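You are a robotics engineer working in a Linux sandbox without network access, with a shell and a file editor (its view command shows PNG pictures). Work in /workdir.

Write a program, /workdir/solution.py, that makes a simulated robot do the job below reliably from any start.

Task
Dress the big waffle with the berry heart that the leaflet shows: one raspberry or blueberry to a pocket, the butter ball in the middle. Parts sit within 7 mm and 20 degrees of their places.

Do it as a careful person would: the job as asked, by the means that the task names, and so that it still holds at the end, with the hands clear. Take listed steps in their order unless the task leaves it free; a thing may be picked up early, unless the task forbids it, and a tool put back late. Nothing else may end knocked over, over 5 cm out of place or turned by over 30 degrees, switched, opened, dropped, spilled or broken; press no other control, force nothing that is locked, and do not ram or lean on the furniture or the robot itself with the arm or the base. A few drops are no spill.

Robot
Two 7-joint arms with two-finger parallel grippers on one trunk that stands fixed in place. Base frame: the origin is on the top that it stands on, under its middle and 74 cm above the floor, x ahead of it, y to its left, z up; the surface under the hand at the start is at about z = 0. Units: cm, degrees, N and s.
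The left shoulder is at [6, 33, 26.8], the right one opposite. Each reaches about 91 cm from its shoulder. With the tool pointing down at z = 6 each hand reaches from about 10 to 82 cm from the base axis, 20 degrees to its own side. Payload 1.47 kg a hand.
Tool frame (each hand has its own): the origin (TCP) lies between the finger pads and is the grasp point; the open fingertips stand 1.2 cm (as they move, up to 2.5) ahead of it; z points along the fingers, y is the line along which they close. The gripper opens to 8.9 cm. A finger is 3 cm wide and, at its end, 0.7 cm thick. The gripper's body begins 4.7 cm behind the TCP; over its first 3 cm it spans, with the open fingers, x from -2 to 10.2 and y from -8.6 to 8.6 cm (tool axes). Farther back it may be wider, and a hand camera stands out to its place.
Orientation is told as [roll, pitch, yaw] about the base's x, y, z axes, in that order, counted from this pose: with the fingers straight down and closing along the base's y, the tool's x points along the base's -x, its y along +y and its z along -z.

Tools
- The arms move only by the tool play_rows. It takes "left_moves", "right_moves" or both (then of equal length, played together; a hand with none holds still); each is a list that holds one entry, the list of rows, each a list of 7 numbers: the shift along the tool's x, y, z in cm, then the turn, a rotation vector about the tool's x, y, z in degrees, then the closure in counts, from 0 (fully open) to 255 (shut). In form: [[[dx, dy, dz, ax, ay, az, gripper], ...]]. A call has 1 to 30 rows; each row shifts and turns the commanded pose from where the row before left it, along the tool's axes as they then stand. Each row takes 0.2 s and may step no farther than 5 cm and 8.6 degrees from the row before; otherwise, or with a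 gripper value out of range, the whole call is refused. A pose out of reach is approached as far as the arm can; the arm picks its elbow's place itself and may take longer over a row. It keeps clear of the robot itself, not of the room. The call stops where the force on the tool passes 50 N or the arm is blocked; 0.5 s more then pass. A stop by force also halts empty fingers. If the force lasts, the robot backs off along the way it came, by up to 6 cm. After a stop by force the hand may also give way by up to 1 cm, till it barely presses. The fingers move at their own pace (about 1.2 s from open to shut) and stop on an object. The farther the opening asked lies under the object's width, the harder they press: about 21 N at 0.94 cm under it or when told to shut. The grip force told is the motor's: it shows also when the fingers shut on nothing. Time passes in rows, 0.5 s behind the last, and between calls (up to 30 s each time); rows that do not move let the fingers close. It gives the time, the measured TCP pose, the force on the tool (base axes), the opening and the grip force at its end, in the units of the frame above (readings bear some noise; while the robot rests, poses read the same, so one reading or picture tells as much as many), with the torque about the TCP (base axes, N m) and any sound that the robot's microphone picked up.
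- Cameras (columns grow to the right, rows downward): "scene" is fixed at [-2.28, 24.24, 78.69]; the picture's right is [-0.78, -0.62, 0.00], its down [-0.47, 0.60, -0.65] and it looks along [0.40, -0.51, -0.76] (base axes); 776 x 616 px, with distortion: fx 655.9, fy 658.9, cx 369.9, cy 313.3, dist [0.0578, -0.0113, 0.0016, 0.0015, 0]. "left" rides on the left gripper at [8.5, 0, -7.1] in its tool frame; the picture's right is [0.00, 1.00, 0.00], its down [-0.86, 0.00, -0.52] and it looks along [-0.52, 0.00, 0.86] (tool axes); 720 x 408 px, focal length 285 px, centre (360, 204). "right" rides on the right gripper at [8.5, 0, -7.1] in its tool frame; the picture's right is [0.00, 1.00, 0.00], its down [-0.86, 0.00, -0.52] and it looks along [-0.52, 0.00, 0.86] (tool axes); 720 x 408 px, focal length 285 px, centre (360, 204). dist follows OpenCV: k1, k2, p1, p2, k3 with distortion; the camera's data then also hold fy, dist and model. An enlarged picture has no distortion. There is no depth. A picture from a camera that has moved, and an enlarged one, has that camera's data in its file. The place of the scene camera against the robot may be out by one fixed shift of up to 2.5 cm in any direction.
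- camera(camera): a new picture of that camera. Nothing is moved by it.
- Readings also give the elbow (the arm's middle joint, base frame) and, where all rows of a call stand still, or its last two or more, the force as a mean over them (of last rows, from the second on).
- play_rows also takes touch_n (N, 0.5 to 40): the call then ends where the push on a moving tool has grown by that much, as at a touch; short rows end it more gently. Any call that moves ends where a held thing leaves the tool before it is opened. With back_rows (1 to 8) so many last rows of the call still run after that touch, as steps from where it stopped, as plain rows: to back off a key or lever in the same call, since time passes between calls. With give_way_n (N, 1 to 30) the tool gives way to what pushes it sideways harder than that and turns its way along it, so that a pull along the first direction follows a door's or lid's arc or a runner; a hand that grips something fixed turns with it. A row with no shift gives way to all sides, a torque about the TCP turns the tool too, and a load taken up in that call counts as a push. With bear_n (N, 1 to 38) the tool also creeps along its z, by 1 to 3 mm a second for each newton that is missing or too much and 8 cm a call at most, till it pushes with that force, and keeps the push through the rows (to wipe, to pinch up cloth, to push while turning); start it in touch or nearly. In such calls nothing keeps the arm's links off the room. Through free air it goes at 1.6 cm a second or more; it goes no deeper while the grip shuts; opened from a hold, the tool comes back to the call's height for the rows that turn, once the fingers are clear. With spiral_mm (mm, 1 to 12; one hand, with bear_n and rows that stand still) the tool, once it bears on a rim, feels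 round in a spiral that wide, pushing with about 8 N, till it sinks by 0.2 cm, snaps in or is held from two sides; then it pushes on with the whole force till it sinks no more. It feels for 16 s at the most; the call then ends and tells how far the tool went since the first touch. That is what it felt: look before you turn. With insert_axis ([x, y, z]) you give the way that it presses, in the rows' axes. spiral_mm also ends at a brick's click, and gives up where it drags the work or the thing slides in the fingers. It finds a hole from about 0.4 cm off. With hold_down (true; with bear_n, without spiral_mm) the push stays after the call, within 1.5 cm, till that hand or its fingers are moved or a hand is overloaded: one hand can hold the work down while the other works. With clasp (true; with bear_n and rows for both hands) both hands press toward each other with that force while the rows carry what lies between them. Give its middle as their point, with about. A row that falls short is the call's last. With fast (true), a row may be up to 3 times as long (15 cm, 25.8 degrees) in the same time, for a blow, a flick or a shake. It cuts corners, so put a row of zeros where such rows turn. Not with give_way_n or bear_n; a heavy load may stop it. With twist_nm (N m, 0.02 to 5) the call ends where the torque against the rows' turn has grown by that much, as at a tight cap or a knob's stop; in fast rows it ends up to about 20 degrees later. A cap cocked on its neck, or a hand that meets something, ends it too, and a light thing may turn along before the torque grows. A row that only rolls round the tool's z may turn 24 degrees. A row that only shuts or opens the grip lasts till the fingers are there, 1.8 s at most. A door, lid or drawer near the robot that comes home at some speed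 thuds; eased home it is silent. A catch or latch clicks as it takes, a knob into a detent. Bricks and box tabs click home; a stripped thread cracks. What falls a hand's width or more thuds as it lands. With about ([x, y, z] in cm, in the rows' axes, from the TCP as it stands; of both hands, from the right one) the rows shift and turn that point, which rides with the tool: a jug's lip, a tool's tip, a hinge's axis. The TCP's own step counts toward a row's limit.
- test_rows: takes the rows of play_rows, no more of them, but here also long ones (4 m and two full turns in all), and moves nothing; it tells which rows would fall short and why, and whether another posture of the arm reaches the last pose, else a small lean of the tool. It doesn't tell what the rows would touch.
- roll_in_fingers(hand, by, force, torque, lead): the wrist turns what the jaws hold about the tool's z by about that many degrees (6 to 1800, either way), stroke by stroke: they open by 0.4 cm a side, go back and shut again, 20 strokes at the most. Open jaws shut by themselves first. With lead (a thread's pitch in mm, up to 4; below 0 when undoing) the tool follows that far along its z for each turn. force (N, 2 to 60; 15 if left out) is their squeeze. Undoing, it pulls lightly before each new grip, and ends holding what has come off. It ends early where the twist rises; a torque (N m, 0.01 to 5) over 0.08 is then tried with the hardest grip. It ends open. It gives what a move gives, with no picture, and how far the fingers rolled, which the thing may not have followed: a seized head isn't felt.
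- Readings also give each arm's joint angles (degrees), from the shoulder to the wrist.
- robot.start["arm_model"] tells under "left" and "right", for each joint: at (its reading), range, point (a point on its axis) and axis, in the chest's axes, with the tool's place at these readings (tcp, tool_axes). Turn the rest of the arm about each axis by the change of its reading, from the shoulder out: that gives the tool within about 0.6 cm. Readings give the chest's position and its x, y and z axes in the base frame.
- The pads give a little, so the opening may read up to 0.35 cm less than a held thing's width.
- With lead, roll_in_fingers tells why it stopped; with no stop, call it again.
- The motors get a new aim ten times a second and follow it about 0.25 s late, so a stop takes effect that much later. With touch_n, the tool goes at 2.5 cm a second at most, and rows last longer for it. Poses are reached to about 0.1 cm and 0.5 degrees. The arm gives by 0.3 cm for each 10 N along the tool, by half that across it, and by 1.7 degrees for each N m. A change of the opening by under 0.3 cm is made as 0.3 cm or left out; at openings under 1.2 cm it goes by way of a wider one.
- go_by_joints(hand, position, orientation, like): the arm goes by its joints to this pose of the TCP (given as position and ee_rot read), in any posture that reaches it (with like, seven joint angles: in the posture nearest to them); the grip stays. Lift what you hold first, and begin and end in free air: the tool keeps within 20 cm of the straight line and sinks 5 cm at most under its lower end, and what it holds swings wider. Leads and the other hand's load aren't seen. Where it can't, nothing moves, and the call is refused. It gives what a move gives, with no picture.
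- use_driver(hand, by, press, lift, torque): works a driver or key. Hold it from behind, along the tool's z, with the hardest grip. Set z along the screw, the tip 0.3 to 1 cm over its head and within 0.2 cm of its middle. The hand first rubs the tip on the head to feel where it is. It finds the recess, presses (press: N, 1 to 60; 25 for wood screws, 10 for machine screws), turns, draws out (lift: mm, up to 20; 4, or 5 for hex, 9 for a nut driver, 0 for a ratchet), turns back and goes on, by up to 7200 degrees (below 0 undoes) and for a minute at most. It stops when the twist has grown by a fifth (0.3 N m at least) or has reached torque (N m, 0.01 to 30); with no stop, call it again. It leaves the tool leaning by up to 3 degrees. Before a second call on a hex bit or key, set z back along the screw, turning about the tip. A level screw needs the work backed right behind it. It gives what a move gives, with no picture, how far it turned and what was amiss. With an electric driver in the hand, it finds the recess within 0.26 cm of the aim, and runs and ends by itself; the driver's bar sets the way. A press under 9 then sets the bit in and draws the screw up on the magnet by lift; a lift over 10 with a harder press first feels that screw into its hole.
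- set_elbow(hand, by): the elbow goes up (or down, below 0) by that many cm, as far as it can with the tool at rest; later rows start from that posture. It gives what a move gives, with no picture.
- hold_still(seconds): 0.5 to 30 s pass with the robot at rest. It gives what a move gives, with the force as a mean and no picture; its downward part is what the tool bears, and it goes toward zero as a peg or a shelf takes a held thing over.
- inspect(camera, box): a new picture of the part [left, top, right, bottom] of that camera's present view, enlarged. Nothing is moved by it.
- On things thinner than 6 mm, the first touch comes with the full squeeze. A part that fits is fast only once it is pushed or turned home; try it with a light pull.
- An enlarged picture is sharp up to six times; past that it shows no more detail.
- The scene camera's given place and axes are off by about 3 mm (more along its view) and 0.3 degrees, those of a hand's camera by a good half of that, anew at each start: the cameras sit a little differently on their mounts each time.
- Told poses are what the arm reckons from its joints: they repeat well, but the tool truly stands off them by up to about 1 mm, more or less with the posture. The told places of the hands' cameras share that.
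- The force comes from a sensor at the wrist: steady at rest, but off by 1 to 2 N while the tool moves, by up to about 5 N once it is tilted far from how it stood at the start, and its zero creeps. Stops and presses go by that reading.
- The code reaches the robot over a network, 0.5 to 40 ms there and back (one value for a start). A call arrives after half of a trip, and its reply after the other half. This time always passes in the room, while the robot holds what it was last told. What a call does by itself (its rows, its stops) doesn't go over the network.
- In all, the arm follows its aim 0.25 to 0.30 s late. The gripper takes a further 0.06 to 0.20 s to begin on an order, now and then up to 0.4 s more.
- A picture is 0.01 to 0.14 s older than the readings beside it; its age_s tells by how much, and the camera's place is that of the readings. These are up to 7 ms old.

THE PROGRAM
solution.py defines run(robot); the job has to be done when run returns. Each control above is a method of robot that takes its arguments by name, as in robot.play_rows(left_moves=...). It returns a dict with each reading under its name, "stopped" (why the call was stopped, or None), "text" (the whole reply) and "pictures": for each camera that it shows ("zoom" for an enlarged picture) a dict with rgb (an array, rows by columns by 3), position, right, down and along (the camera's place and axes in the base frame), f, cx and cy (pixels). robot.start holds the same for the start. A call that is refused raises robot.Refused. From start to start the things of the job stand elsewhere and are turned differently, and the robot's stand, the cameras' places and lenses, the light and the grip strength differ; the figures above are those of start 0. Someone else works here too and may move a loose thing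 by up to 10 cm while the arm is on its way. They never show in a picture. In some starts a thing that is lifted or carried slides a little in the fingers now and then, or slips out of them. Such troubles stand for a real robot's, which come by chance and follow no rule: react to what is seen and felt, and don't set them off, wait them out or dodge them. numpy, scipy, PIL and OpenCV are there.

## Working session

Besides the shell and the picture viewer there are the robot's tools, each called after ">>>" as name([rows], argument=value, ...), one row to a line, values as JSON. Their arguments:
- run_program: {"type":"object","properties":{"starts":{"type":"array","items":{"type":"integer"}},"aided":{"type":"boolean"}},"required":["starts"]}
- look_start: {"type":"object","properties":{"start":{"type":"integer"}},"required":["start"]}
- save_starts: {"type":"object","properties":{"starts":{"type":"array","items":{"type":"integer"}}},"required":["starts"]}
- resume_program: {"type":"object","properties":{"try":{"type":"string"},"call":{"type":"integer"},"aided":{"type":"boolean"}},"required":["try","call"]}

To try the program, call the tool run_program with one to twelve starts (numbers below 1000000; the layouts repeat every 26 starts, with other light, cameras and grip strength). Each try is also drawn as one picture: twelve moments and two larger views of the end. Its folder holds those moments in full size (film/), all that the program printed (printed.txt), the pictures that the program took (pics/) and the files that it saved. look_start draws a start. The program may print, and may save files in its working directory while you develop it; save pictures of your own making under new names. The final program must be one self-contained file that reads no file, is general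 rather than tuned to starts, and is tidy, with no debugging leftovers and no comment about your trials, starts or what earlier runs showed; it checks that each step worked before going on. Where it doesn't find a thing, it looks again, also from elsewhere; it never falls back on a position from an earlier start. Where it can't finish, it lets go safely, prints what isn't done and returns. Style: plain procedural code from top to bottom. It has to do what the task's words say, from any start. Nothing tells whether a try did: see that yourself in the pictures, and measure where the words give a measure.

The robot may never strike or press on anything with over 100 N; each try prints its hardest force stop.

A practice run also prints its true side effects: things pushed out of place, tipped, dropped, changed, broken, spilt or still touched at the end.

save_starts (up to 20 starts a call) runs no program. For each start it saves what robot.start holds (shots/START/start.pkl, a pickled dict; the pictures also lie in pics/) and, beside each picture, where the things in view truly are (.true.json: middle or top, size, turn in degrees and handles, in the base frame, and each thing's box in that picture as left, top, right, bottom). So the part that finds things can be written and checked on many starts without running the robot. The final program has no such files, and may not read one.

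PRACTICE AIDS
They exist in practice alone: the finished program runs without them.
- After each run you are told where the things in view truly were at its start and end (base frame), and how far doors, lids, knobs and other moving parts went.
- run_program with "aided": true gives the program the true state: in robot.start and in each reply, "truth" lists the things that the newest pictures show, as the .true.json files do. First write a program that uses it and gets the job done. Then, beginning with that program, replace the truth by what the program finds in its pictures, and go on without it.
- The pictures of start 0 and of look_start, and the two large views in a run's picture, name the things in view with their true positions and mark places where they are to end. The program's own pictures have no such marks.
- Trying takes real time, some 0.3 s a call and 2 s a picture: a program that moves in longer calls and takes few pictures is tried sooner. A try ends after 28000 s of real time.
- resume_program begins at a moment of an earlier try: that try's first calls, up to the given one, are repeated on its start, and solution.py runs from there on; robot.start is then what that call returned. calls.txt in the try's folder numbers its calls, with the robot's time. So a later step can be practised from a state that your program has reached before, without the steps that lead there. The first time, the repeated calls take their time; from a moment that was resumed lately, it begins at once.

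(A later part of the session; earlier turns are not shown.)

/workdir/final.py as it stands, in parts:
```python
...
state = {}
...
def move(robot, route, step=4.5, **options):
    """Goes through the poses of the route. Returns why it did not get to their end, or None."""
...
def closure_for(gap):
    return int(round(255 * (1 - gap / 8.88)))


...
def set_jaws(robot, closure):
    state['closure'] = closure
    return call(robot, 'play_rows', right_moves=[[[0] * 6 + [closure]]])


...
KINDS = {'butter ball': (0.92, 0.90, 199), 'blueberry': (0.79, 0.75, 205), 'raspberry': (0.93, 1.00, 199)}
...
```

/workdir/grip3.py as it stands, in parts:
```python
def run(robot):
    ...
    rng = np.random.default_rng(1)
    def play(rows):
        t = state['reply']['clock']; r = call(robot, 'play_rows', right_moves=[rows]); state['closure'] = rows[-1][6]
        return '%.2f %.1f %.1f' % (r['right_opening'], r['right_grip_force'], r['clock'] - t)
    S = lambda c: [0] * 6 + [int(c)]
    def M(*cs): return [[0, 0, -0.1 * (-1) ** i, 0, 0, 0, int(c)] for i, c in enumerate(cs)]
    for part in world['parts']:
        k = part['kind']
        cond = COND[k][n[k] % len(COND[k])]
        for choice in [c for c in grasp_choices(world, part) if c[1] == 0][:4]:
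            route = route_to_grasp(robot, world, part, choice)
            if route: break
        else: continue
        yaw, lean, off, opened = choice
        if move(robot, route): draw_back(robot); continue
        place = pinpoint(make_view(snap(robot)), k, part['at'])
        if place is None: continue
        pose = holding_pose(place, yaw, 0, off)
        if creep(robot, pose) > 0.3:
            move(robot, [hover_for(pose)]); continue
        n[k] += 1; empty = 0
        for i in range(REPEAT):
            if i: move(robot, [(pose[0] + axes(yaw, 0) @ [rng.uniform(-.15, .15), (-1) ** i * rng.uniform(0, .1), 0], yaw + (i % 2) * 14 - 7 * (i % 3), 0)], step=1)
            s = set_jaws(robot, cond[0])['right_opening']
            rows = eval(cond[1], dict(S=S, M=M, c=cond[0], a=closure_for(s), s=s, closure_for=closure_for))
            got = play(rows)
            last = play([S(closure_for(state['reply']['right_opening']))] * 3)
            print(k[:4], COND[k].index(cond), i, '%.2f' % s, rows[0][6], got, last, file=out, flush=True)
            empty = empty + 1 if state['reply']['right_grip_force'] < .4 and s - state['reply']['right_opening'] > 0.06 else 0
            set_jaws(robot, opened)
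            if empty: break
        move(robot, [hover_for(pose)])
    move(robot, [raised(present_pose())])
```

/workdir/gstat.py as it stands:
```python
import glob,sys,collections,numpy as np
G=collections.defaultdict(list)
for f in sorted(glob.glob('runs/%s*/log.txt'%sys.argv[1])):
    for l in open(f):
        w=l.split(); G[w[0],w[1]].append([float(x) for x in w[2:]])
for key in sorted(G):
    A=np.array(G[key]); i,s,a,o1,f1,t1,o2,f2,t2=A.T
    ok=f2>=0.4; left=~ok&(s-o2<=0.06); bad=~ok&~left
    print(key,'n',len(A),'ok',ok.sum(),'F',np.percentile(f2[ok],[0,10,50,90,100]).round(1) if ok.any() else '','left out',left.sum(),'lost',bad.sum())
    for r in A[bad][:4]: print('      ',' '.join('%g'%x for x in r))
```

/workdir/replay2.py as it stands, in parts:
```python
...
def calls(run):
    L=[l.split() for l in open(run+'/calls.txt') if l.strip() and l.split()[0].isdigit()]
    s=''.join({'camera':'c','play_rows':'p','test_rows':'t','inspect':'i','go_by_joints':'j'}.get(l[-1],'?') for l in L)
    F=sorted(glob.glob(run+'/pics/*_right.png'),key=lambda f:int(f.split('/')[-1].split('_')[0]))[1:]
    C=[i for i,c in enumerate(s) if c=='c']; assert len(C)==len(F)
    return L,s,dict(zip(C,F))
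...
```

>>> run_program(starts=[358,343,346,348], aided=true)

```text
start 358: the program ran to its end; ended at 1052 s after 904 calls; force stops 0; side effects: heart raspberry broken; heart blueberry broken; heart raspberry broken; heart raspberry broken; picture: runs/077_start358/film.png
truly, at the start (base frame, cm): raspberry middle [41.5, -9.2, 1.4], turned -71.0 degrees; raspberry middle [34.7, -24.6, 1.0], turned 164.0 degrees; raspberry middle [51.3, -22.1, 1.0], turned -43.0 degrees; blueberry middle [21.9, -20.8, 0.8], turned 25.0 degrees; raspberry middle [27.6, -9.2, 1.4], turned 97.0 degrees; blueberry middle [36.7, -8.5, 1.2], turned -8.0 degrees; raspberry middle [30.6, -26.4, 1.0], turned -178.0 degrees; raspberry middle [51.6, -26.6, 1.0], turned 3.0 degrees; blueberry middle [48.6, -10.4, 1.2], turned -15.0 degrees; butter ball middle [49.6, -6.6, 1.3], turned -24.0 degrees; blueberry middle [14.0, -13.8, 0.8], turned 25.0 degrees; raspberry middle [18.4, -14.1, 1.0], turned 177.0 degrees; raspberry middle [34.9, -16.3, 1.4], turned -12.0 degrees; blueberry middle [38.6, -22.1, 0.8], turned 11.0 degrees; raspberry middle [26.1, -13.0, 1.4], turned -172.0 degrees; raspberry middle [44.4, -14.7, 1.4], turned 152.0 degrees
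truly, at the end (base frame, cm): raspberry middle [41.5, -9.2, 1.4], turned -70.0 degrees; raspberry middle [34.9, -24.8, 1.0], turned 162.0 degrees; raspberry middle [51.4, -22.3, 1.0], turned -36.0 degrees; blueberry middle [21.9, -20.9, 0.8], turned 24.0 degrees; raspberry middle [27.7, -9.3, 1.4], turned 97.0 degrees; blueberry middle [36.7, -8.6, 1.2], turned -7.0 degrees; raspberry middle [30.7, -26.4, 1.0], turned 180.0 degrees; raspberry middle [51.6, -26.6, 1.0], turned 3.0 degrees; blueberry middle [48.6, -10.4, 1.2], turned -16.0 degrees; butter ball middle [49.6, -6.7, 1.3], turned -28.0 degrees; blueberry middle [14.0, -13.9, 0.8], turned 24.0 degrees; raspberry middle [18.5, -14.2, 1.0], turned 179.0 degrees; raspberry middle [35.0, -16.4, 1.4], turned -9.0 degrees; blueberry middle [38.5, -22.2, 0.8], turned 12.0 degrees; raspberry middle [32.0, -16.1, 1.4], turned -159.0 degrees; raspberry middle [44.5, -14.8, 1.4], turned 152.0 degrees

start 343: the program ran to its end; ended at 926 s after 752 calls; force stops 0; side effects: heart raspberry broken; heart raspberry broken; heart raspberry broken; heart blueberry broken; heart raspberry broken; heart raspberry broken; picture: runs/077_start343/film.png
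truly, at the start (base frame, cm): raspberry middle [36.8, -26.0, 1.0], turned -150.0 degrees; raspberry middle [18.1, -28.4, 1.0], turned 24.0 degrees; raspberry middle [21.3, -10.3, 1.0], turned 65.0 degrees; blueberry middle [27.1, -23.1, 0.8], turned 114.0 degrees; raspberry middle [41.2, -8.7, 1.4], turned 14.0 degrees; blueberry middle [51.9, -23.7, 0.8], turned -162.0 degrees; raspberry middle [45.5, -9.2, 1.4], turned -107.0 degrees; raspberry middle [17.9, -17.5, 1.0], turned -31.0 degrees; blueberry middle [47.5, -25.6, 0.8], turned 166.0 degrees; butter ball middle [39.6, -21.5, 0.9], turned 17.0 degrees; blueberry middle [12.4, -17.5, 0.8], turned -79.0 degrees; raspberry middle [33.5, -21.7, 1.0], turned -33.0 degrees; raspberry middle [50.7, -16.3, 1.4], turned -7.0 degrees; blueberry middle [46.2, -15.1, 1.2], turned 95.0 degrees; raspberry middle [8.0, -15.9, 1.0], turned -97.0 degrees; raspberry middle [29.3, -7.2, 1.4], turned -115.0 degrees
truly, at the end (base frame, cm): raspberry middle [37.0, -26.1, 1.0], turned -152.0 degrees; raspberry middle [21.3, -10.2, 1.0], turned 65.0 degrees; blueberry middle [27.3, -23.2, 0.8], turned 115.0 degrees; raspberry middle [41.3, -8.8, 1.4], turned 13.0 degrees; blueberry middle [51.6, -23.6, 0.8], turned -166.0 degrees; raspberry middle [45.6, -9.2, 1.4], turned -107.0 degrees; raspberry middle [17.9, -17.5, 1.0], turned -30.0 degrees; blueberry middle [47.6, -25.7, 0.8], turned 164.0 degrees; butter ball middle [39.6, -21.8, 0.9], turned 15.0 degrees; blueberry middle [12.5, -17.5, 0.8], turned -78.0 degrees; raspberry middle [33.5, -21.9, 1.0], turned -31.0 degrees; raspberry middle [50.8, -16.2, 1.4], turned -1.0 degrees; blueberry middle [46.2, -15.1, 1.2], turned 95.0 degrees; raspberry middle [8.0,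 -15.8, 1.0], turned -98.0 degrees; raspberry middle [29.3, -7.2, 1.4], turned -116.0 degrees; mini mould middle [24.8, 0.4, 0.7], turned -90.0 degrees

start 346: the program ran to its end; ended at 931 s after 777 calls; force stops 0; side effects: heart raspberry broken; heart blueberry broken; heart raspberry broken; heart raspberry broken; heart raspberry broken; heart raspberry broken; picture: runs/077_start346/film.png
truly, at the start (base frame, cm): raspberry middle [34.1, -18.0, 1.0], turned -65.0 degrees; raspberry middle [3.1, -15.6, 1.0], turned 102.0 degrees; raspberry middle [16.6, -19.0, 1.0], turned 58.0 degrees; blueberry middle [26.7, -12.7, 1.2], turned 62.0 degrees; raspberry middle [28.5, -21.2, 1.0], turned -177.0 degrees; blueberry middle [11.7, -5.4, 0.8], turned 35.0 degrees; raspberry middle [46.4, -31.6, 1.0], turned 24.0 degrees; raspberry middle [19.2, -7.3, 1.4], turned -84.0 degrees; blueberry middle [10.6, -25.0, 0.8], turned -143.0 degrees; butter ball middle [43.6, -8.7, 1.3], turned 167.0 degrees; blueberry middle [35.2, -0.8, 1.2], turned -170.0 degrees; raspberry middle [18.7, -12.4, 1.4], turned 27.0 degrees; raspberry middle [37.9, -13.3, 1.4], turned -168.0 degrees; blueberry middle [44.3, -3.5, 1.2], turned -56.0 degrees; raspberry middle [23.3, -8.7, 1.4], turned -120.0 degrees; raspberry middle [12.4, -14.8, 1.0], turned -57.0 degrees
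truly, at the end (base frame, cm): raspberry middle [34.2, -18.1, 1.0], turned -66.0 degrees; raspberry middle [3.2, -15.7, 1.0], turned 99.0 degrees; raspberry middle [16.6, -19.0, 1.0], turned 57.0 degrees; blueberry middle [26.7, -12.2, 1.2], turned 62.0 degrees; raspberry middle [28.6, -21.2, 1.0], turned -178.0 degrees; blueberry middle [11.7, -5.4, 0.8], turned 35.0 degrees; raspberry middle [46.2, -31.5, 1.0], turned 25.0 degrees; raspberry middle [19.5, -7.2, 1.4], turned -85.0 degrees; blueberry middle [10.6, -25.0, 0.8], turned -143.0 degrees; butter ball middle [43.6, -8.4, 1.3], turned 167.0 degrees; blueberry middle [35.2, -1.0, 1.2], turned -172.0 degrees; raspberry middle [18.7, -12.4, 1.4], turned 27.0 degrees; raspberry middle [38.0, -12.7, 1.4], turned -165.0 degrees; blueberry middle [44.3, -3.2, 1.2], turned -57.0 degrees; raspberry middle [23.5, -8.7, 1.4], turned -117.0 degrees; raspberry middle [12.4, -14.7, 1.0], turned -58.0 degrees

start 348: the program ran to its end; ended at 817 s after 704 calls; force stops 0; side effects: heart raspberry broken; heart blueberry broken; heart blueberry broken; heart raspberry broken; picture: runs/077_start348/film.png
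truly, at the start (base frame, cm): raspberry middle [50.2, -31.2, 1.0], turned 173.0 degrees; raspberry middle [48.4, -14.2, 1.4], turned 30.0 degrees; raspberry middle [42.1, -26.3, 1.0], turned 29.0 degrees; blueberry middle [35.0, -25.0, 0.8], turned 3.0 degrees; raspberry middle [24.7, -23.1, 1.0], turned 148.0 degrees; blueberry middle [40.2, -12.5, 1.2], turned 11.0 degrees; raspberry middle [28.8, -6.1, 1.4], turned -176.0 degrees; raspberry middle [35.5, -6.2, 1.4], turned -148.0 degrees; blueberry middle [50.1, -26.8, 0.8], turned -107.0 degrees; butter ball middle [41.4, -5.9, 1.3], turned 0.0 degrees; blueberry middle [29.5, -26.2, 0.8], turned -144.0 degrees; raspberry middle [23.8, -8.4, 1.4], turned -54.0 degrees; raspberry middle [10.5, -23.8, 1.0], turned -165.0 degrees; blueberry middle [21.4, -12.5, 0.8], turned -148.0 degrees; raspberry middle [35.3, -11.8, 1.4], turned 62.0 degrees; raspberry middle [19.9, -30.9, 1.0], turned 42.0 degrees
truly, at the end (base frame, cm): raspberry middle [50.2, -31.2, 1.0], turned 172.0 degrees; raspberry middle [48.6, -14.3, 1.4], turned 31.0 degrees; raspberry middle [42.2, -26.4, 1.0], turned 29.0 degrees; blueberry middle [35.1, -25.1, 0.8], turned 5.0 degrees; raspberry middle [24.8, -23.2, 1.0], turned 150.0 degrees; blueberry middle [40.5, -12.6, 1.2], turned 14.0 degrees; raspberry middle [29.0, -6.1, 1.4], turned -176.0 degrees; raspberry middle [35.7, -6.4, 1.4], turned -146.0 degrees; blueberry middle [50.1, -26.8, 0.8], turned -106.0 degrees; butter ball middle [46.7, -9.9, 1.3], turned -2.0 degrees; blueberry middle [29.6, -26.2, 0.8], turned -144.0 degrees; raspberry middle [24.4, -8.5, 1.4], turned -57.0 degrees; raspberry middle [10.5, -23.8, 1.0], turned -165.0 degrees; blueberry middle [21.2, -12.5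, 0.8], turned -151.0 degrees; raspberry middle [35.5, -11.7, 1.4], turned 62.0 degrees; raspberry middle [19.9, -30.9, 1.0], turned 42.0 degrees
```

```bash
cd /workdir; cp bak2/final_v2.py solution.py; python3 gstat.py 077; python3 - <<'E'
import glob,collections,numpy as np
G=collections.defaultdict(list)
for f in glob.glob('runs/077*/log.txt'):
    for l in open(f):
        w=l.split()
        if (w[0],w[1]) in (('rasp','1'),('rasp','2'),('rasp','4'),('blue','0'),('blue','1'),('butt','0'),('butt','1')):
            G[w[0],round(float(w[3])/0.0348)].append([float(x) for x in w[3:]])
for k in sorted(G):
    A=np.array(G[k]); s,a,o1,f1,t1,o2,f2,t2=A.T; ok=f2>=.4; left=~ok&(s-o2<=.06)
    print(k[0],'start %.2f'%s.mean(),'asked',set(a.astype(int).tolist()),'n',len(A),'ok',ok.sum(),'left',left.sum(),'lost',(~ok&~left).sum(),'F',np.percentile(f2[ok],[0,50,100]).round(1) if ok.any() else '','r %.2f'%o2[ok].mean() if ok.any() else '')
E
```

```text
('blue', '0') n 69 ok 9 F [1.4 1.6 2.3 2.8 2.9] left out 58 lost 2
       4 1.75 210 1.49 0.1 1.3 1.49 0 1.2
       3 1.75 210 1.48 0.5 1.3 1.48 0.2 1.1
('blue', '1') n 51 ok 5 F [2.  2.1 2.3 2.6 2.8] left out 45 lost 1
       2 1.8 208 1.52 0.1 1.3 1.52 0 1.1
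('blue', '2') n 67 ok 65 F [1.4 2.1 2.8 4.  4.6] left out 0 lost 2
       3 1.77 214 1.61 0.1 1.9 1.61 0.1 1.1
       2 1.73 214 1.57 0.1 1.9 1.57 0.1 1.1
('butt', '0') n 13 ok 3 F [2.  2.1 2.3 2.9 3.1] left out 9 lost 1
       0 1.93 205 1.65 0 1.2 1.65 0.1 1.2
('butt', '1') n 24 ok 0 F  left out 24 lost 0
('rasp', '0') n 96 ok 92 F [0.4 1.5 2.3 3.2 4.4] left out 4 lost 0
('rasp', '1') n 93 ok 8 F [1.1 1.3 1.7 2.8 3.2] left out 77 lost 8
       1 1.95 204 1.65 0 1.3 1.65 0.1 1.1
       1 1.88 206 1.75 0 1.3 1.72 0 1.2
       9 1.92 205 1.64 0 1.3 1.64 0 1.1
       1 1.92 205 1.64 0 0.7 1.64 0.1 1.2
('rasp', '2') n 55 ok 9 F [0.6 1.4 1.8 2.4 2.5] left out 41 lost 5
       1 1.91 205 1.82 0.2 1.6 1.82 0 1.1
       6 1.95 204 1.68 0 1.3 1.68 0 1.2
       2 2 203 1.69 0.1 1.3 1.69 0 1.1
       5 1.95 204 1.69 0.1 1.3 1.69 0.2 1.1
('rasp', '3') n 70 ok 65 F [0.8 1.8 2.6 3.4 3.8] left out 1 lost 4
       10 1.91 208 1.82 0 1.9 1.82 0.1 1.1
       2 1.91 208 1.82 0 1.9 1.82 0 1.2
       9 1.92 208 1.85 0.1 1.9 1.85 0 1.1
       9 1.92 208 1.82 0 1.9 1.82 0 1.1
blue start 1.68 asked {212} n 1 ok 0 left 1 lost 0 F  
blue start 1.72 asked {211} n 2 ok 1 left 1 lost 0 F [2.8 2.8 2.8] r 1.56
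blue start 1.74 asked {210} n 52 ok 13 left 37 lost 2 F [1.4 2.3 2.9] r 1.59
blue start 1.76 asked {209} n 47 ok 0 left 47 lost 0 F  
blue start 1.82 asked {208} n 18 ok 0 left 17 lost 1 F  
butt start 1.93 asked {205} n 1 ok 0 left 0 lost 1 F  
butt start 1.95 asked {204} n 11 ok 2 left 9 lost 0 F [2.  2.6 3.1] r 1.79
butt start 2.00 asked {203} n 13 ok 1 left 12 lost 0 F [2.3 2.3 2.3] r 1.79
butt start 2.01 asked {202} n 12 ok 0 left 12 lost 0 F  
rasp start 1.88 asked {206} n 17 ok 2 left 12 lost 3 F [1.1 2.2 3.2] r 1.71
rasp start 1.92 asked {205} n 91 ok 6 left 80 lost 5 F [1.4 1.6 2.7] r 1.73
rasp start 1.95 asked {204} n 32 ok 7 left 21 lost 4 F [0.6 1.9 2.5] r 1.75
rasp start 2.00 asked {203} n 3 ok 2 left 0 lost 1 F [1.7 2.  2.4] r 1.77
rasp start 2.01 asked {202} n 5 ok 0 left 5 lost 0 F  
```

```bash
cd /workdir; python3 - <<'E'
import glob,collections,numpy as np
for key in (('rasp','0'),('rasp','3'),('blue','2')):
    print(key); D=collections.Counter()
    for f in sorted(glob.glob('runs/077*/log.txt')):
        L=[l.split() for l in open(f)]
        for j,w in enumerate(L):
            if tuple(w[:2])==key:
                D[w[7]]+=1
                if float(w[7])>1.5 or float(w[9])<0.8: print('   ',f[14:17],' '.join(w[2:]),'  next:',' '.join(L[j+1][2:]) if j+1<len(L) and L[j+1][2]!='0' else '')
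    print('   durations',sorted(D.items()))
E
python3 - <<'E'
from replay2 import *
# production: slow closing calls and what followed
n=0
for r in sorted(glob.glob('runs/070*')+glob.glob('runs/073*')+glob.glob('runs/068*')+glob.glob('runs/052*')):
    L,s,f=calls(r); t=[float(l[1]) for l in L]
    for m in re.finditer('(?<=ct)p{6,}',s):
        i=m.start()
        if len(m.group()) in (10,14): print(r[-3:],len(m.group()),np.diff(t[i+1:i+len(m.group())]).round(1))
E
```

```text
('rasp', '0')
    348 7 1.95 208 1.93 0.0 1.8 1.93 0.1 1.2   next: 8 1.93 208 1.73 1.9 1.3 1.73 1.9 1.1
    348 9 1.95 208 1.73 1.2 1.4 1.73 0.4 1.1   next: 10 1.93 208 1.73 1.7 1.3 1.73 1.7 1.2
    358 0 1.95 208 1.92 0.0 1.9 1.92 0.2 1.1   next: 1 1.92 208 1.73 1.8 1.3 1.73 2.3 1.2
    358 5 1.95 208 1.92 0.1 1.9 1.92 0.0 1.1   next: 6 1.92 208 1.66 1.2 1.3 1.66 1.7 1.2
    358 7 1.95 208 1.92 0.0 1.9 1.92 0.1 1.1   next: 8 1.92 208 1.73 1.6 1.3 1.73 2.1 1.1
    358 11 1.95 208 1.66 0.7 1.3 1.73 0.4 1.2   next: 
   durations [('1.3', 46), ('1.4', 46), ('1.8', 1), ('1.9', 3)]
('rasp', '3')
    343 10 1.91 208 1.82 0.0 1.9 1.82 0.1 1.1   next: 
    343 2 1.91 208 1.82 0.0 1.9 1.82 0.0 1.2   next: 
    346 9 1.92 208 1.85 0.1 1.9 1.85 0.0 1.1   next: 
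    358 6 1.95 208 1.92 0.0 1.9 1.92 0.1 1.1   next: 7 1.92 208 1.73 2.1 1.4 1.73 1.8 1.1
    358 9 1.92 208 1.82 0.0 1.9 1.82 0.0 1.1   next: 
   durations [('1.3', 36), ('1.4', 29), ('1.9', 5)]
('blue', '2')
    346 3 1.77 214 1.61 0.1 1.9 1.61 0.1 1.1   next: 
    358 2 1.73 214 1.57 0.1 1.9 1.57 0.1 1.1   next: 
   durations [('1.3', 36), ('1.4', 29), ('1.9', 2)]
262 10 [1.2 1.5 0.8 1.  1.7 1.  0.8 1.7]
264 10 [1.2 1.  0.8 1.2 1.  1.  0.8 1.9]
269 10 [1.2 0.9 0.8 1.2 0.9 1.  0.7 2. ]
287 10 [1.2 1.5 0.7 1.  1.6 1.2 1.6 1.3]
307 10 [1.1 1.  0.7 1.2 1.2 1.5 0.7 2. ]
308 10 [1.2 0.9 0.8 1.2 0.9 0.9 0.8 2. ]
310 10 [1.1 0.9 0.8 0.9 1.2 0.9 0.8 1.9]
311 10 [1.2 0.9 0.8 0.9 0.9 1.  0.7 1.8]
311 10 [1.2 0.9 0.8 1.1 1.1 1.  0.7 1.9]
339 10 [1.  1.  0.7 1.2 1.2 1.  0.7 2. ]
339 10 [1.2 0.9 0.8 1.2 1.7 1.2 1.6 1.4]
341 10 [1.2 0.9 0.8 1.2 0.9 1.  0.8 1.8]
342 10 [1.  1.  0.7 1.2 0.9 1.  0.8 1.9]
357 10 [1.1 0.9 0.7 1.2 1.3 0.9 0.8 1.7]
359 10 [1.2 0.9 0.7 1.2 0.9 1.  0.7 1.7]
```

```bash
cd /workdir; python3 - <<'E'
s=open('grip3.py').read()
s=s.replace("        cond = COND[k][n[k] % len(COND[k])]\n","")
s=s.replace("            if i: move(","            n[k] += 1; ci = n[k] % len(COND); cond = COND[ci]; c = KINDS[k][2]\n            if i and i % 2 == 0: move(")
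s=s.replace("yaw + (i % 2) * 14 - 7 * (i % 3)","yaw + (i % 4) * 7 - 7 * (i % 3)")
s=s.replace("set_jaws(robot, cond[0])","set_jaws(robot, c + cond[0])")
s=s.replace("rows = eval(cond[1], dict(S=S, M=M, c=cond[0], a=closure_for(s), s=s, closure_for=closure_for))","rows = M(*[c + d for d in cond[1]])\n            if len(rows) % 2: rows[1][2] *= 2")
s=s.replace("COND[k].index(cond)","ci").replace("] * 3)","])")
s=s.replace("empty = empty + 1 if state['reply']['right_grip_force'] < .4 and s - state['reply']['right_opening'] > 0.06 else 0","empty = empty + 1 if state['reply']['right_grip_force'] < .4 else 0")
s=s.replace("            if empty: break\n","            if empty > 2: break\n")
open('grip4.py','w').write(s)
E
cat > cond.py <<'E'
REPEAT = 20
COND = [(-16, (9, 4, 5)), (0, (9, 9, 4, 5)), (-16, (9, 9, 4, 4)), (0, (9, 9, 4, 4)), (-8, (9, 4, 5))]
E
cat final.py cond.py grip4.py > solution.py; python3 -m py_compile solution.py; sed -n 25,42p grip4.py
cat > gstat2.py <<'E'
import glob,sys,collections,numpy as np
G=collections.defaultdict(list)
for f in sorted(glob.glob('runs/%s*/log.txt'%sys.argv[1])):
    L=[l.split() for l in open(f)]
    series=[]
    for w in L:
        if w[2]=='0': series.append([])
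        series[-1].append(w)
    for S in series:
        F=[float(w[9]) for w in S]
        dead=len(S)>=3 and max(F[-3:])<0.4
        for j,w in enumerate(S[:-2] if dead else S):
            last=dead and j==len(S)-3
            gone=last and abs(float(w[5])-8.88*(1-int(w[4])/255))<0.07 and float(w[7])<1.6
            G[w[1],w[0]].append((float(w[9]),last and not gone,float(w[7]),' '.join(w[2:]))) if not gone else None
for key in sorted(G):
    A=G[key]; F=np.array([a[0] for a in A]); ok=F>1.1
    print(key,'n',len(A),'ok',ok.sum(),'weak',((F>=.4)&~ok).sum(),'none',(F<.4).sum()-sum(a[1] for a in A),'CRUSH',sum(a[1] for a in A),'F',np.percentile(F[ok],[10,50,90,100]).round(1), [a[3] for a in A if a[1]][:2])
E
```

```text
        if creep(robot, pose) > 0.3:
            move(robot, [hover_for(pose)]); continue
        n[k] += 1; empty = 0
        for i in range(REPEAT):
            n[k] += 1; ci = n[k] % len(COND); cond = COND[ci]; c = KINDS[k][2]
            if i and i % 2 == 0: move(robot, [(pose[0] + axes(yaw, 0) @ [rng.uniform(-.15, .15), (-1) ** i * rng.uniform(0, .1), 0], yaw + (i % 4) * 7 - 7 * (i % 3), 0)], step=1)
            s = set_jaws(robot, c + cond[0])['right_opening']
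            rows = M(*[c + d for d in cond[1]])
            if len(rows) % 2: rows[1][2] *= 2
            got = play(rows)
            last = play([S(closure_for(state['reply']['right_opening']))])
            print(k[:4], ci, i, '%.2f' % s, rows[0][6], got, last, file=out, flush=True)
            empty = empty + 1 if state['reply']['right_grip_force'] < .4 else 0
            set_jaws(robot, opened)
            if empty > 2: break
        move(robot, [hover_for(pose)])
    move(robot, [raised(present_pose())])
```

>>> run_program(starts=[358,343,346,348,353,342,357,340], aided=true)

```text
start 358: the program ran to its end; ended at 1566 s after 1441 calls; force stops 0; side effects: heart raspberry broken; heart blueberry broken; heart blueberry broken; heart raspberry broken; picture: runs/078_start358/film.png
truly, at the start (base frame, cm): raspberry middle [41.5, -9.2, 1.4], turned -71.0 degrees; raspberry middle [34.7, -24.6, 1.0], turned 164.0 degrees; raspberry middle [51.3, -22.1, 1.0], turned -43.0 degrees; blueberry middle [21.9, -20.8, 0.8], turned 25.0 degrees; raspberry middle [27.6, -9.2, 1.4], turned 97.0 degrees; blueberry middle [36.7, -8.5, 1.2], turned -8.0 degrees; raspberry middle [30.6, -26.4, 1.0], turned -178.0 degrees; raspberry middle [51.6, -26.6, 1.0], turned 3.0 degrees; blueberry middle [48.6, -10.4, 1.2], turned -15.0 degrees; butter ball middle [49.6, -6.6, 1.3], turned -24.0 degrees; blueberry middle [14.0, -13.8, 0.8], turned 25.0 degrees; raspberry middle [18.4, -14.1, 1.0], turned 177.0 degrees; raspberry middle [34.9, -16.3, 1.4], turned -12.0 degrees; blueberry middle [38.6, -22.1, 0.8], turned 11.0 degrees; raspberry middle [26.1, -13.0, 1.4], turned -172.0 degrees; raspberry middle [44.4, -14.7, 1.4], turned 152.0 degrees
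truly, at the end (base frame, cm): raspberry middle [41.6, -9.2, 1.4], turned -70.0 degrees; raspberry middle [34.7, -24.7, 1.0], turned 164.0 degrees; raspberry middle [51.3, -22.1, 1.0], turned -43.0 degrees; blueberry middle [21.6, -20.8, 0.8], turned 24.0 degrees; raspberry middle [27.7, -9.2, 1.4], turned 97.0 degrees; blueberry middle [36.6, -8.4, 1.2], turned -9.0 degrees; raspberry middle [30.7, -26.5, 1.0], turned -175.0 degrees; raspberry middle [51.8, -26.5, 1.0], turned 3.0 degrees; blueberry middle [48.6, -10.4, 1.2], turned -16.0 degrees; butter ball middle [49.6, -6.7, 1.3], turned -23.0 degrees; blueberry middle [14.0, -13.8, 0.8], turned 24.0 degrees; raspberry middle [18.5, -14.1, 1.0], turned 179.0 degrees; raspberry middle [35.1, -16.2, 1.4], turned -10.0 degrees; blueberry middle [38.6, -22.0, 0.8], turned 18.0 degrees; raspberry middle [26.3, -13.0, 1.4], turned -175.0 degrees; raspberry middle [44.5, -14.7, 1.4], turned 148.0 degrees

start 343: the program ran to its end; ended at 1434 s after 1270 calls; force stops 0; side effects: heart blueberry broken; heart raspberry broken; heart raspberry broken; picture: runs/078_start343/film.png
truly, at the start (base frame, cm): raspberry middle [36.8, -26.0, 1.0], turned -150.0 degrees; raspberry middle [18.1, -28.4, 1.0], turned 24.0 degrees; raspberry middle [21.3, -10.3, 1.0], turned 65.0 degrees; blueberry middle [27.1, -23.1, 0.8], turned 114.0 degrees; raspberry middle [41.2, -8.7, 1.4], turned 14.0 degrees; blueberry middle [51.9, -23.7, 0.8], turned -162.0 degrees; raspberry middle [45.5, -9.2, 1.4], turned -107.0 degrees; raspberry middle [17.9, -17.5, 1.0], turned -31.0 degrees; blueberry middle [47.5, -25.6, 0.8], turned 166.0 degrees; butter ball middle [39.6, -21.5, 0.9], turned 17.0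 degrees; blueberry middle [12.4, -17.5, 0.8], turned -79.0 degrees; raspberry middle [33.5, -21.7, 1.0], turned -33.0 degrees; raspberry middle [50.7, -16.3, 1.4], turned -7.0 degrees; blueberry middle [46.2, -15.1, 1.2], turned 95.0 degrees; raspberry middle [8.0, -15.9, 1.0], turned -97.0 degrees; raspberry middle [29.3, -7.2, 1.4], turned -115.0 degrees
truly, at the end (base frame, cm): raspberry middle [36.9, -26.0, 1.0], turned -152.0 degrees; raspberry middle [21.2, -10.0, 1.0], turned 57.0 degrees; blueberry middle [27.1, -23.1, 0.8], turned 115.0 degrees; raspberry middle [41.2, -8.7, 1.4], turned 9.0 degrees; blueberry middle [51.8, -23.8, 0.8], turned -172.0 degrees; raspberry middle [45.6, -9.0, 1.4], turned -104.0 degrees; raspberry middle [17.9, -17.4, 1.0], turned -31.0 degrees; blueberry middle [47.5, -25.4, 0.8], turned 164.0 degrees; butter ball middle [39.7, -27.6, 0.9], turned 17.0 degrees; blueberry middle [12.5, -17.3, 0.8], turned -74.0 degrees; raspberry middle [33.6, -21.7, 1.0], turned -26.0 degrees; raspberry middle [50.6, -16.2, 1.4], turned -9.0 degrees; blueberry middle [46.3, -14.9, 1.2], turned 92.0 degrees; raspberry middle [8.1, -15.8, 1.0], turned -103.0 degrees; raspberry middle [29.2, -7.2, 1.4], turned -120.0 degrees; mini mould middle [24.8, 0.4, 0.7], turned -90.0 degrees

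start 346: the program ran to its end; ended at 1381 s after 1263 calls; force stops 0; side effects: heart blueberry broken; heart raspberry broken; heart raspberry broken; heart blueberry broken; picture: runs/078_start346/film.png
truly, at the start (base frame, cm): raspberry middle [34.1, -18.0, 1.0], turned -65.0 degrees; raspberry middle [3.1, -15.6, 1.0], turned 102.0 degrees; raspberry middle [16.6, -19.0, 1.0], turned 58.0 degrees; blueberry middle [26.7, -12.7, 1.2], turned 62.0 degrees; raspberry middle [28.5, -21.2, 1.0], turned -177.0 degrees; blueberry middle [11.7, -5.4, 0.8], turned 35.0 degrees; raspberry middle [46.4, -31.6, 1.0], turned 24.0 degrees; raspberry middle [19.2, -7.3, 1.4], turned -84.0 degrees; blueberry middle [10.6, -25.0, 0.8], turned -143.0 degrees; butter ball middle [43.6, -8.7, 1.3], turned 167.0 degrees; blueberry middle [35.2, -0.8, 1.2], turned -170.0 degrees; raspberry middle [18.7, -12.4, 1.4], turned 27.0 degrees; raspberry middle [37.9, -13.3, 1.4], turned -168.0 degrees; blueberry middle [44.3, -3.5, 1.2], turned -56.0 degrees; raspberry middle [23.3, -8.7, 1.4], turned -120.0 degrees; raspberry middle [12.4, -14.8, 1.0], turned -57.0 degrees
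truly, at the end (base frame, cm): raspberry middle [34.0, -17.9, 1.0], turned -68.0 degrees; raspberry middle [2.9, -15.7, 1.0], turned 96.0 degrees; raspberry middle [16.5, -18.9, 1.0], turned 56.0 degrees; blueberry middle [26.7, -12.4, 1.2], turned 63.0 degrees; raspberry middle [28.5, -21.2, 1.0], turned -175.0 degrees; blueberry middle [11.7, -5.4, 0.8], turned 36.0 degrees; raspberry middle [46.3, -31.5, 1.0], turned 25.0 degrees; raspberry middle [19.4, -7.2, 1.4], turned -84.0 degrees; blueberry middle [10.6, -25.0, 0.8], turned -143.0 degrees; butter ball middle [35.4, -9.7, 1.3], turned 168.0 degrees; blueberry middle [35.0, -0.9, 1.2], turned -170.0 degrees; raspberry middle [18.7, -12.4, 1.4], turned 30.0 degrees; raspberry middle [38.1, -12.7, 1.4], turned -163.0 degrees; blueberry middle [44.3, -3.3, 1.2], turned -63.0 degrees; raspberry middle [23.4, -8.6, 1.4], turned -119.0 degrees; raspberry middle [12.3, -14.7, 1.0], turned -66.0 degrees

start 348: the program ran to its end; ended at 1145 s after 1052 calls; force stops 0; side effects: heart raspberry broken; heart raspberry broken; heart raspberry broken; heart raspberry broken; heart raspberry broken; picture: runs/078_start348/film.png
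truly, at the start (base frame, cm): raspberry middle [50.2, -31.2, 1.0], turned 173.0 degrees; raspberry middle [48.4, -14.2, 1.4], turned 30.0 degrees; raspberry middle [42.1, -26.3, 1.0], turned 29.0 degrees; blueberry middle [35.0, -25.0, 0.8], turned 3.0 degrees; raspberry middle [24.7, -23.1, 1.0], turned 148.0 degrees; blueberry middle [40.2, -12.5, 1.2], turned 11.0 degrees; raspberry middle [28.8, -6.1, 1.4], turned -176.0 degrees; raspberry middle [35.5, -6.2, 1.4], turned -148.0 degrees; blueberry middle [50.1, -26.8, 0.8], turned -107.0 degrees; butter ball middle [41.4, -5.9, 1.3], turned 0.0 degrees; blueberry middle [29.5, -26.2, 0.8], turned -144.0 degrees; raspberry middle [23.8, -8.4, 1.4], turned -54.0 degrees; raspberry middle [10.5, -23.8, 1.0], turned -165.0 degrees; blueberry middle [21.4, -12.5, 0.8], turned -148.0 degrees; raspberry middle [35.3, -11.8, 1.4], turned 62.0 degrees; raspberry middle [19.9, -30.9, 1.0], turned 42.0 degrees
truly, at the end (base frame, cm): raspberry middle [50.2, -31.1, 1.0], turned 175.0 degrees; raspberry middle [48.5, -14.2, 1.4], turned 29.0 degrees; raspberry middle [42.2, -26.2, 1.0], turned 30.0 degrees; blueberry middle [38.0, -25.0, 0.8], turned 2.0 degrees; raspberry middle [24.7, -23.0, 1.0], turned 151.0 degrees; blueberry middle [40.2, -12.5, 1.2], turned 7.0 degrees; raspberry middle [28.5, -6.4, 1.4], turned -175.0 degrees; raspberry middle [35.5, -6.2, 1.4], turned -149.0 degrees; blueberry middle [50.3, -26.8, 0.8], turned -103.0 degrees; butter ball middle [41.3, -6.0, 1.3], turned -4.0 degrees; blueberry middle [29.7, -26.2, 0.8], turned -144.0 degrees; raspberry middle [24.1, -8.4, 1.4], turned -52.0 degrees; raspberry middle [10.5, -23.8, 1.0], turned -165.0 degrees; blueberry middle [21.4, -12.1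, 0.8], turned -154.0 degrees; raspberry middle [35.5, -11.8, 1.4], turned 65.0 degrees; raspberry middle [19.9, -30.9, 1.0], turned 42.0 degrees

start 353: the program ran to its end; ended at 1226 s after 1121 calls; force stops 0; side effects: heart blueberry broken; heart raspberry broken; heart blueberry broken; picture: runs/078_start353/film.png
truly, at the start (base frame, cm): raspberry middle [30.8, -13.4, 1.4], turned 141.0 degrees; raspberry middle [34.0, -20.6, 1.0], turned 162.0 degrees; raspberry middle [20.1, -30.9, 1.0], turned -99.0 degrees; blueberry middle [47.5, -7.3, 1.2], turned -125.0 degrees; raspberry middle [52.1, -16.6, 1.4], turned -19.0 degrees; blueberry middle [27.0, -12.4, 1.2], turned -35.0 degrees; raspberry middle [17.3, -35.6, 1.0], turned -12.0 degrees; raspberry middle [34.4, -7.5, 1.4], turned -165.0 degrees; blueberry middle [49.7, -22.7, 0.8], turned 4.0 degrees; butter ball middle [12.7, -15.0, 0.9], turned -147.0 degrees; blueberry middle [50.8, -12.0, 1.2], turned -8.0 degrees; raspberry middle [40.9, -25.4, 1.0], turned -137.0 degrees; raspberry middle [36.3, -25.5, 1.0], turned -142.0 degrees; blueberry middle [46.6, -26.7, 0.8], turned 91.0 degrees; raspberry middle [19.3, -1.2, 1.0], turned 134.0 degrees; raspberry middle [37.5, -11.5, 1.4], turned 64.0 degrees
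truly, at the end (base frame, cm): raspberry middle [31.0, -13.4, 1.4], turned 142.0 degrees; raspberry middle [33.8, -20.9, 1.0], turned 160.0 degrees; raspberry middle [20.1, -30.9, 1.0], turned -99.0 degrees; blueberry middle [47.7, -7.2, 1.2], turned -127.0 degrees; raspberry middle [52.0, -16.6, 1.4], turned -14.0 degrees; blueberry middle [27.0, -12.2, 1.2], turned -32.0 degrees; raspberry middle [17.3, -35.6, 1.0], turned -12.0 degrees; raspberry middle [34.3, -7.4, 1.4], turned -168.0 degrees; blueberry middle [49.5, -27.8, 0.8], turned 4.0 degrees; butter ball middle [12.8, -15.1, 0.9], turned -146.0 degrees; blueberry middle [50.9, -12.0, 1.2], turned -9.0 degrees; raspberry middle [41.0, -25.4, 1.0], turned -138.0 degrees; raspberry middle [36.3, -25.6, 1.0], turned -138.0 degrees; blueberry middle [46.6, -26.7, 0.8], turned 85.0 degrees; raspberry middle [19.4, -1.2, 1.0], turned 128.0 degrees; raspberry middle [37.7, -11.4, 1.4], turned 63.0 degrees

start 342: the program ran to its end; ended at 1465 s after 1317 calls; force stops 0; side effects: heart raspberry broken; heart raspberry broken; picture: runs/078_start342/film.png
truly, at the start (base frame, cm): raspberry middle [44.0, -6.4, 1.4], turned -88.0 degrees; raspberry middle [33.4, -23.9, 1.0], turned -3.0 degrees; raspberry middle [20.7, -33.0, 1.0], turned 71.0 degrees; blueberry middle [40.0, -24.8, 0.8], turned 134.0 degrees; raspberry middle [14.4, -13.3, 1.0], turned 117.0 degrees; blueberry middle [48.2, -6.1, 1.2], turned 112.0 degrees; raspberry middle [39.4, -14.9, 1.4], turned 56.0 degrees; raspberry middle [39.0, -11.0, 1.4], turned -170.0 degrees; butter ball middle [46.5, -12.7, 1.3], turned 111.0 degrees; blueberry middle [46.8, -18.1, 1.2], turned -92.0 degrees; raspberry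 middle [50.6, -26.8, 1.0], turned 4.0 degrees; raspberry middle [24.5, -23.9, 1.0], turned -159.0 degrees; blueberry middle [19.5, -38.2, 0.8], turned 89.0 degrees; raspberry middle [51.3, -15.0, 1.4], turned 117.0 degrees; raspberry middle [45.9, -24.7, 1.0], turned -93.0 degrees; big waffle middle [35.8, -41.0, 1.9], turned -90.0 degrees
truly, at the end (base frame, cm): raspberry middle [44.0, -6.6, 1.4], turned -91.0 degrees; raspberry middle [33.5, -23.9, 1.0], turned 1.0 degrees; raspberry middle [20.7, -33.0, 1.0], turned 71.0 degrees; blueberry middle [40.0, -24.8, 0.8], turned 135.0 degrees; raspberry middle [14.5, -13.3, 1.0], turned 114.0 degrees; blueberry middle [47.9, -6.2, 1.2], turned 109.0 degrees; raspberry middle [39.4, -14.8, 1.4], turned 57.0 degrees; raspberry middle [39.1, -10.9, 1.4], turned -167.0 degrees; butter ball middle [46.5, -12.8, 1.3], turned 111.0 degrees; blueberry middle [46.9, -17.6, 1.2], turned -94.0 degrees; raspberry middle [50.7, -26.8, 1.0], turned 3.0 degrees; raspberry middle [24.6, -23.9, 1.0], turned -161.0 degrees; blueberry middle [19.5, -38.2, 0.8], turned 89.0 degrees; raspberry middle [51.3, -14.8, 1.4], turned 108.0 degrees; raspberry middle [45.9, -24.7, 1.0], turned -94.0 degrees; berry heart leaflet middle [64.5, -28.0, 13.3], turned -90.0 degrees

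start 357: the program ran to its end; ended at 1215 s after 1128 calls; force stops 0; side effects: heart raspberry broken; heart raspberry broken; heart blueberry broken; heart raspberry broken; picture: runs/078_start357/film.png
truly, at the start (base frame, cm): raspberry middle [45.1, -10.0, 1.4], turned -146.0 degrees; raspberry middle [11.6, -23.9, 1.0], turned 67.0 degrees; raspberry middle [44.9, -21.4, 1.0], turned 152.0 degrees; blueberry middle [31.2, -16.2, 1.2], turned -58.0 degrees; raspberry middle [15.6, -14.5, 1.0], turned -12.0 degrees; blueberry middle [25.5, -20.4, 0.8], turned -149.0 degrees; raspberry middle [49.0, -16.5, 1.4], turned -22.0 degrees; raspberry middle [49.5, -10.3, 1.4], turned 6.0 degrees; blueberry middle [47.2, -26.7, 0.8], turned 66.0 degrees; butter ball middle [40.5, -20.7, 0.9], turned -168.0 degrees; blueberry middle [40.8, -15.4, 1.2], turned 48.0 degrees; raspberry middle [7.5, -21.2, 1.0], turned -83.0 degrees; raspberry middle [22.6, -24.9, 1.0], turned 25.0 degrees; blueberry middle [50.3, -33.3, 0.8], turned 82.0 degrees; raspberry middle [21.1, -17.5, 1.0], turned 178.0 degrees; raspberry middle [35.9, -23.4, 1.0], turned 20.0 degrees
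truly, at the end (base frame, cm): raspberry middle [45.1, -9.8, 1.4], turned -145.0 degrees; raspberry middle [11.6, -23.9, 1.0], turned 67.0 degrees; raspberry middle [44.8, -21.5, 1.0], turned 155.0 degrees; blueberry middle [37.4, -13.1, 1.2], turned -56.0 degrees; raspberry middle [15.8, -14.4, 1.0], turned -15.0 degrees; blueberry middle [25.3, -20.6, 0.8], turned -148.0 degrees; raspberry middle [49.1, -16.4, 1.4], turned -19.0 degrees; raspberry middle [49.5, -10.2, 1.4], turned 6.0 degrees; blueberry middle [47.3, -26.8, 0.8], turned 74.0 degrees; butter ball middle [40.3, -21.0, 0.9], turned -171.0 degrees; blueberry middle [40.9, -15.4, 1.2], turned 47.0 degrees; raspberry middle [7.5, -21.2, 1.0], turned -83.0 degrees; blueberry middle [50.4, -33.2, 0.8], turned 80.0 degrees; raspberry middle [20.8, -17.3, 1.0], turned 179.0 degrees; raspberry middle [36.2, -23.5, 1.0], turned 19.0 degrees; mini mould middle [24.8, 0.4, 0.7], turned -90.0 degrees

start 340: the program ran to its end; ended at 1473 s after 1340 calls; force stops 0; side effects: heart blueberry broken; heart blueberry broken; picture: runs/078_start340/film.png
truly, at the start (base frame, cm): raspberry middle [35.0, -14.0, 1.0], turned -152.0 degrees; raspberry middle [40.2, -6.0, 1.4], turned -115.0 degrees; raspberry middle [34.1, -4.5, 1.4], turned -30.0 degrees; blueberry middle [40.2, 1.0, 1.2], turned -23.0 degrees; raspberry middle [26.9, -6.1, 1.4], turned -104.0 degrees; blueberry middle [50.5, 1.4, 1.2], turned -105.0 degrees; raspberry middle [14.7, -13.3, 1.0], turned 118.0 degrees; raspberry middle [51.1, -23.3, 1.0], turned -69.0 degrees; blueberry middle [8.0, -11.4, 0.8], turned -150.0 degrees; butter ball middle [52.1, -8.0, 1.3], turned -162.0 degrees; blueberry middle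 [44.4, -5.3, 1.2], turned -70.0 degrees; raspberry middle [18.0, -23.4, 1.0], turned 117.0 degrees; raspberry middle [46.8, -15.5, 1.0], turned -58.0 degrees; blueberry middle [30.1, -2.6, 1.2], turned -31.0 degrees; raspberry middle [10.2, -3.5, 1.0], turned 146.0 degrees; raspberry middle [19.5, -13.6, 1.0], turned 12.0 degrees
truly, at the end (base frame, cm): raspberry middle [35.1, -13.9, 1.0], turned -148.0 degrees; raspberry middle [39.9, -5.4, 1.4], turned -117.0 degrees; raspberry middle [33.8, -4.1, 1.4], turned -30.0 degrees; blueberry middle [39.8, 1.5, 1.2], turned -29.0 degrees; raspberry middle [26.5, -5.8, 1.4], turned -104.0 degrees; blueberry middle [49.9, 2.2, 1.2], turned -109.0 degrees; raspberry middle [14.8, -13.4, 1.0], turned 112.0 degrees; raspberry middle [51.2, -23.3, 1.0], turned -72.0 degrees; blueberry middle [8.0, -11.3, 0.8], turned -153.0 degrees; butter ball middle [51.2, -7.8, 1.3], turned -160.0 degrees; blueberry middle [44.1, -4.7, 1.2], turned -66.0 degrees; raspberry middle [46.8, -15.4, 1.0], turned -63.0 degrees; blueberry middle [29.8, -2.4, 1.2], turned -32.0 degrees; raspberry middle [9.9, -3.6, 1.0], turned 142.0 degrees; raspberry middle [19.6, -13.6, 1.0], turned 5.0 degrees; mini mould middle [24.8, 10.4, 0.7], turned -90.0 degrees
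```

```bash
cd /workdir; cp bak2/final_v2.py solution.py; cat cond.py; python3 gstat2.py 078
```

```text
REPEAT = 20
COND = [(-16, (9, 4, 5)), (0, (9, 9, 4, 5)), (-16, (9, 9, 4, 4)), (0, (9, 9, 4, 4)), (-8, (9, 4, 5))]
('0', 'blue') n 122 ok 20 weak 66 none 34 CRUSH 2 F [1.2 1.5 1.8 1.9] ['12 2.31 214 1.65 0.1 1.2 1.65 0.1 0.7', '0 2.28 214 1.60 0.0 1.2 1.60 0.0 0.7']
('0', 'butt') n 24 ok 1 weak 12 none 11 CRUSH 0 F [14.6 14.6 14.6 14.6] []
('0', 'rasp') n 242 ok 1 weak 93 none 146 CRUSH 2 F [1.5 1.5 1.5 1.5] ['10 2.52 208 1.85 0.0 1.2 1.85 0.2 0.7', '8 2.51 208 1.82 0.8 1.2 1.82 0.0 0.7']
('1', 'blue') n 122 ok 117 weak 0 none 0 CRUSH 5 F [2.3 3.  4.3 4.8] ['8 1.72 214 1.61 0.0 1.9 1.61 0.1 0.7', '11 1.72 214 1.56 0.1 1.9 1.56 0.2 0.7']
('1', 'butt') n 24 ok 23 weak 1 none 0 CRUSH 0 F [2.4 3.  3.7 4.8] []
('1', 'rasp') n 245 ok 229 weak 12 none 2 CRUSH 2 F [1.6 2.3 3.2 4.2] ['5 1.91 208 1.84 0.0 1.9 1.84 0.1 0.7', '3 1.92 208 1.76 0.1 1.9 1.76 0.0 0.7']
('2', 'blue') n 118 ok 101 weak 14 none 1 CRUSH 2 F [2.  2.8 3.5 4. ] ['17 2.31 214 1.55 0.0 1.8 1.55 0.0 0.8', '17 2.32 214 1.60 0.0 1.9 1.60 0.0 0.8']
('2', 'butt') n 24 ok 17 weak 5 none 2 CRUSH 0 F [2.1 2.7 3.3 3.6] []
('2', 'rasp') n 245 ok 206 weak 25 none 10 CRUSH 4 F [1.6 2.4 3.1 3.8] ['7 2.51 208 1.82 0.1 1.9 1.82 0.1 0.7', '9 2.52 208 1.85 0.0 1.9 1.85 0.1 0.7']
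('3', 'blue') n 118 ok 114 weak 1 none 0 CRUSH 3 F [2.2 3.  4.1 5.3] ['7 1.72 214 1.55 0.1 1.8 1.55 0.0 0.8', '6 1.75 214 1.55 0.1 1.9 1.55 0.1 0.7']
('3', 'butt') n 25 ok 23 weak 0 none 1 CRUSH 1 F [ 2.   2.7  4.8 10.1] ['0 2.01 208 1.88 0.0 1.9 1.88 0.0 0.8']
('3', 'rasp') n 245 ok 231 weak 5 none 3 CRUSH 6 F [1.7 2.3 3.2 4.4] ['0 1.95 208 1.91 0.2 1.8 1.91 0.2 0.7', '4 2.01 208 1.83 0.0 1.9 1.83 0.0 0.7']
('4', 'blue') n 118 ok 22 weak 65 none 30 CRUSH 1 F [1.2 1.5 1.9 2. ] ['0 1.96 214 1.56 0.1 1.2 1.56 0.0 0.7']
('4', 'butt') n 24 ok 3 weak 10 none 11 CRUSH 0 F [5.6 5.8 6.8 7. ] []
('4', 'rasp') n 242 ok 6 weak 101 none 131 CRUSH 4 F [1.2 1.2 1.7 2.1] ['17 2.21 208 1.85 0.1 1.2 1.85 0.0 0.7', '8 2.15 208 1.80 0.5 1.1 1.80 0.2 0.8']
```

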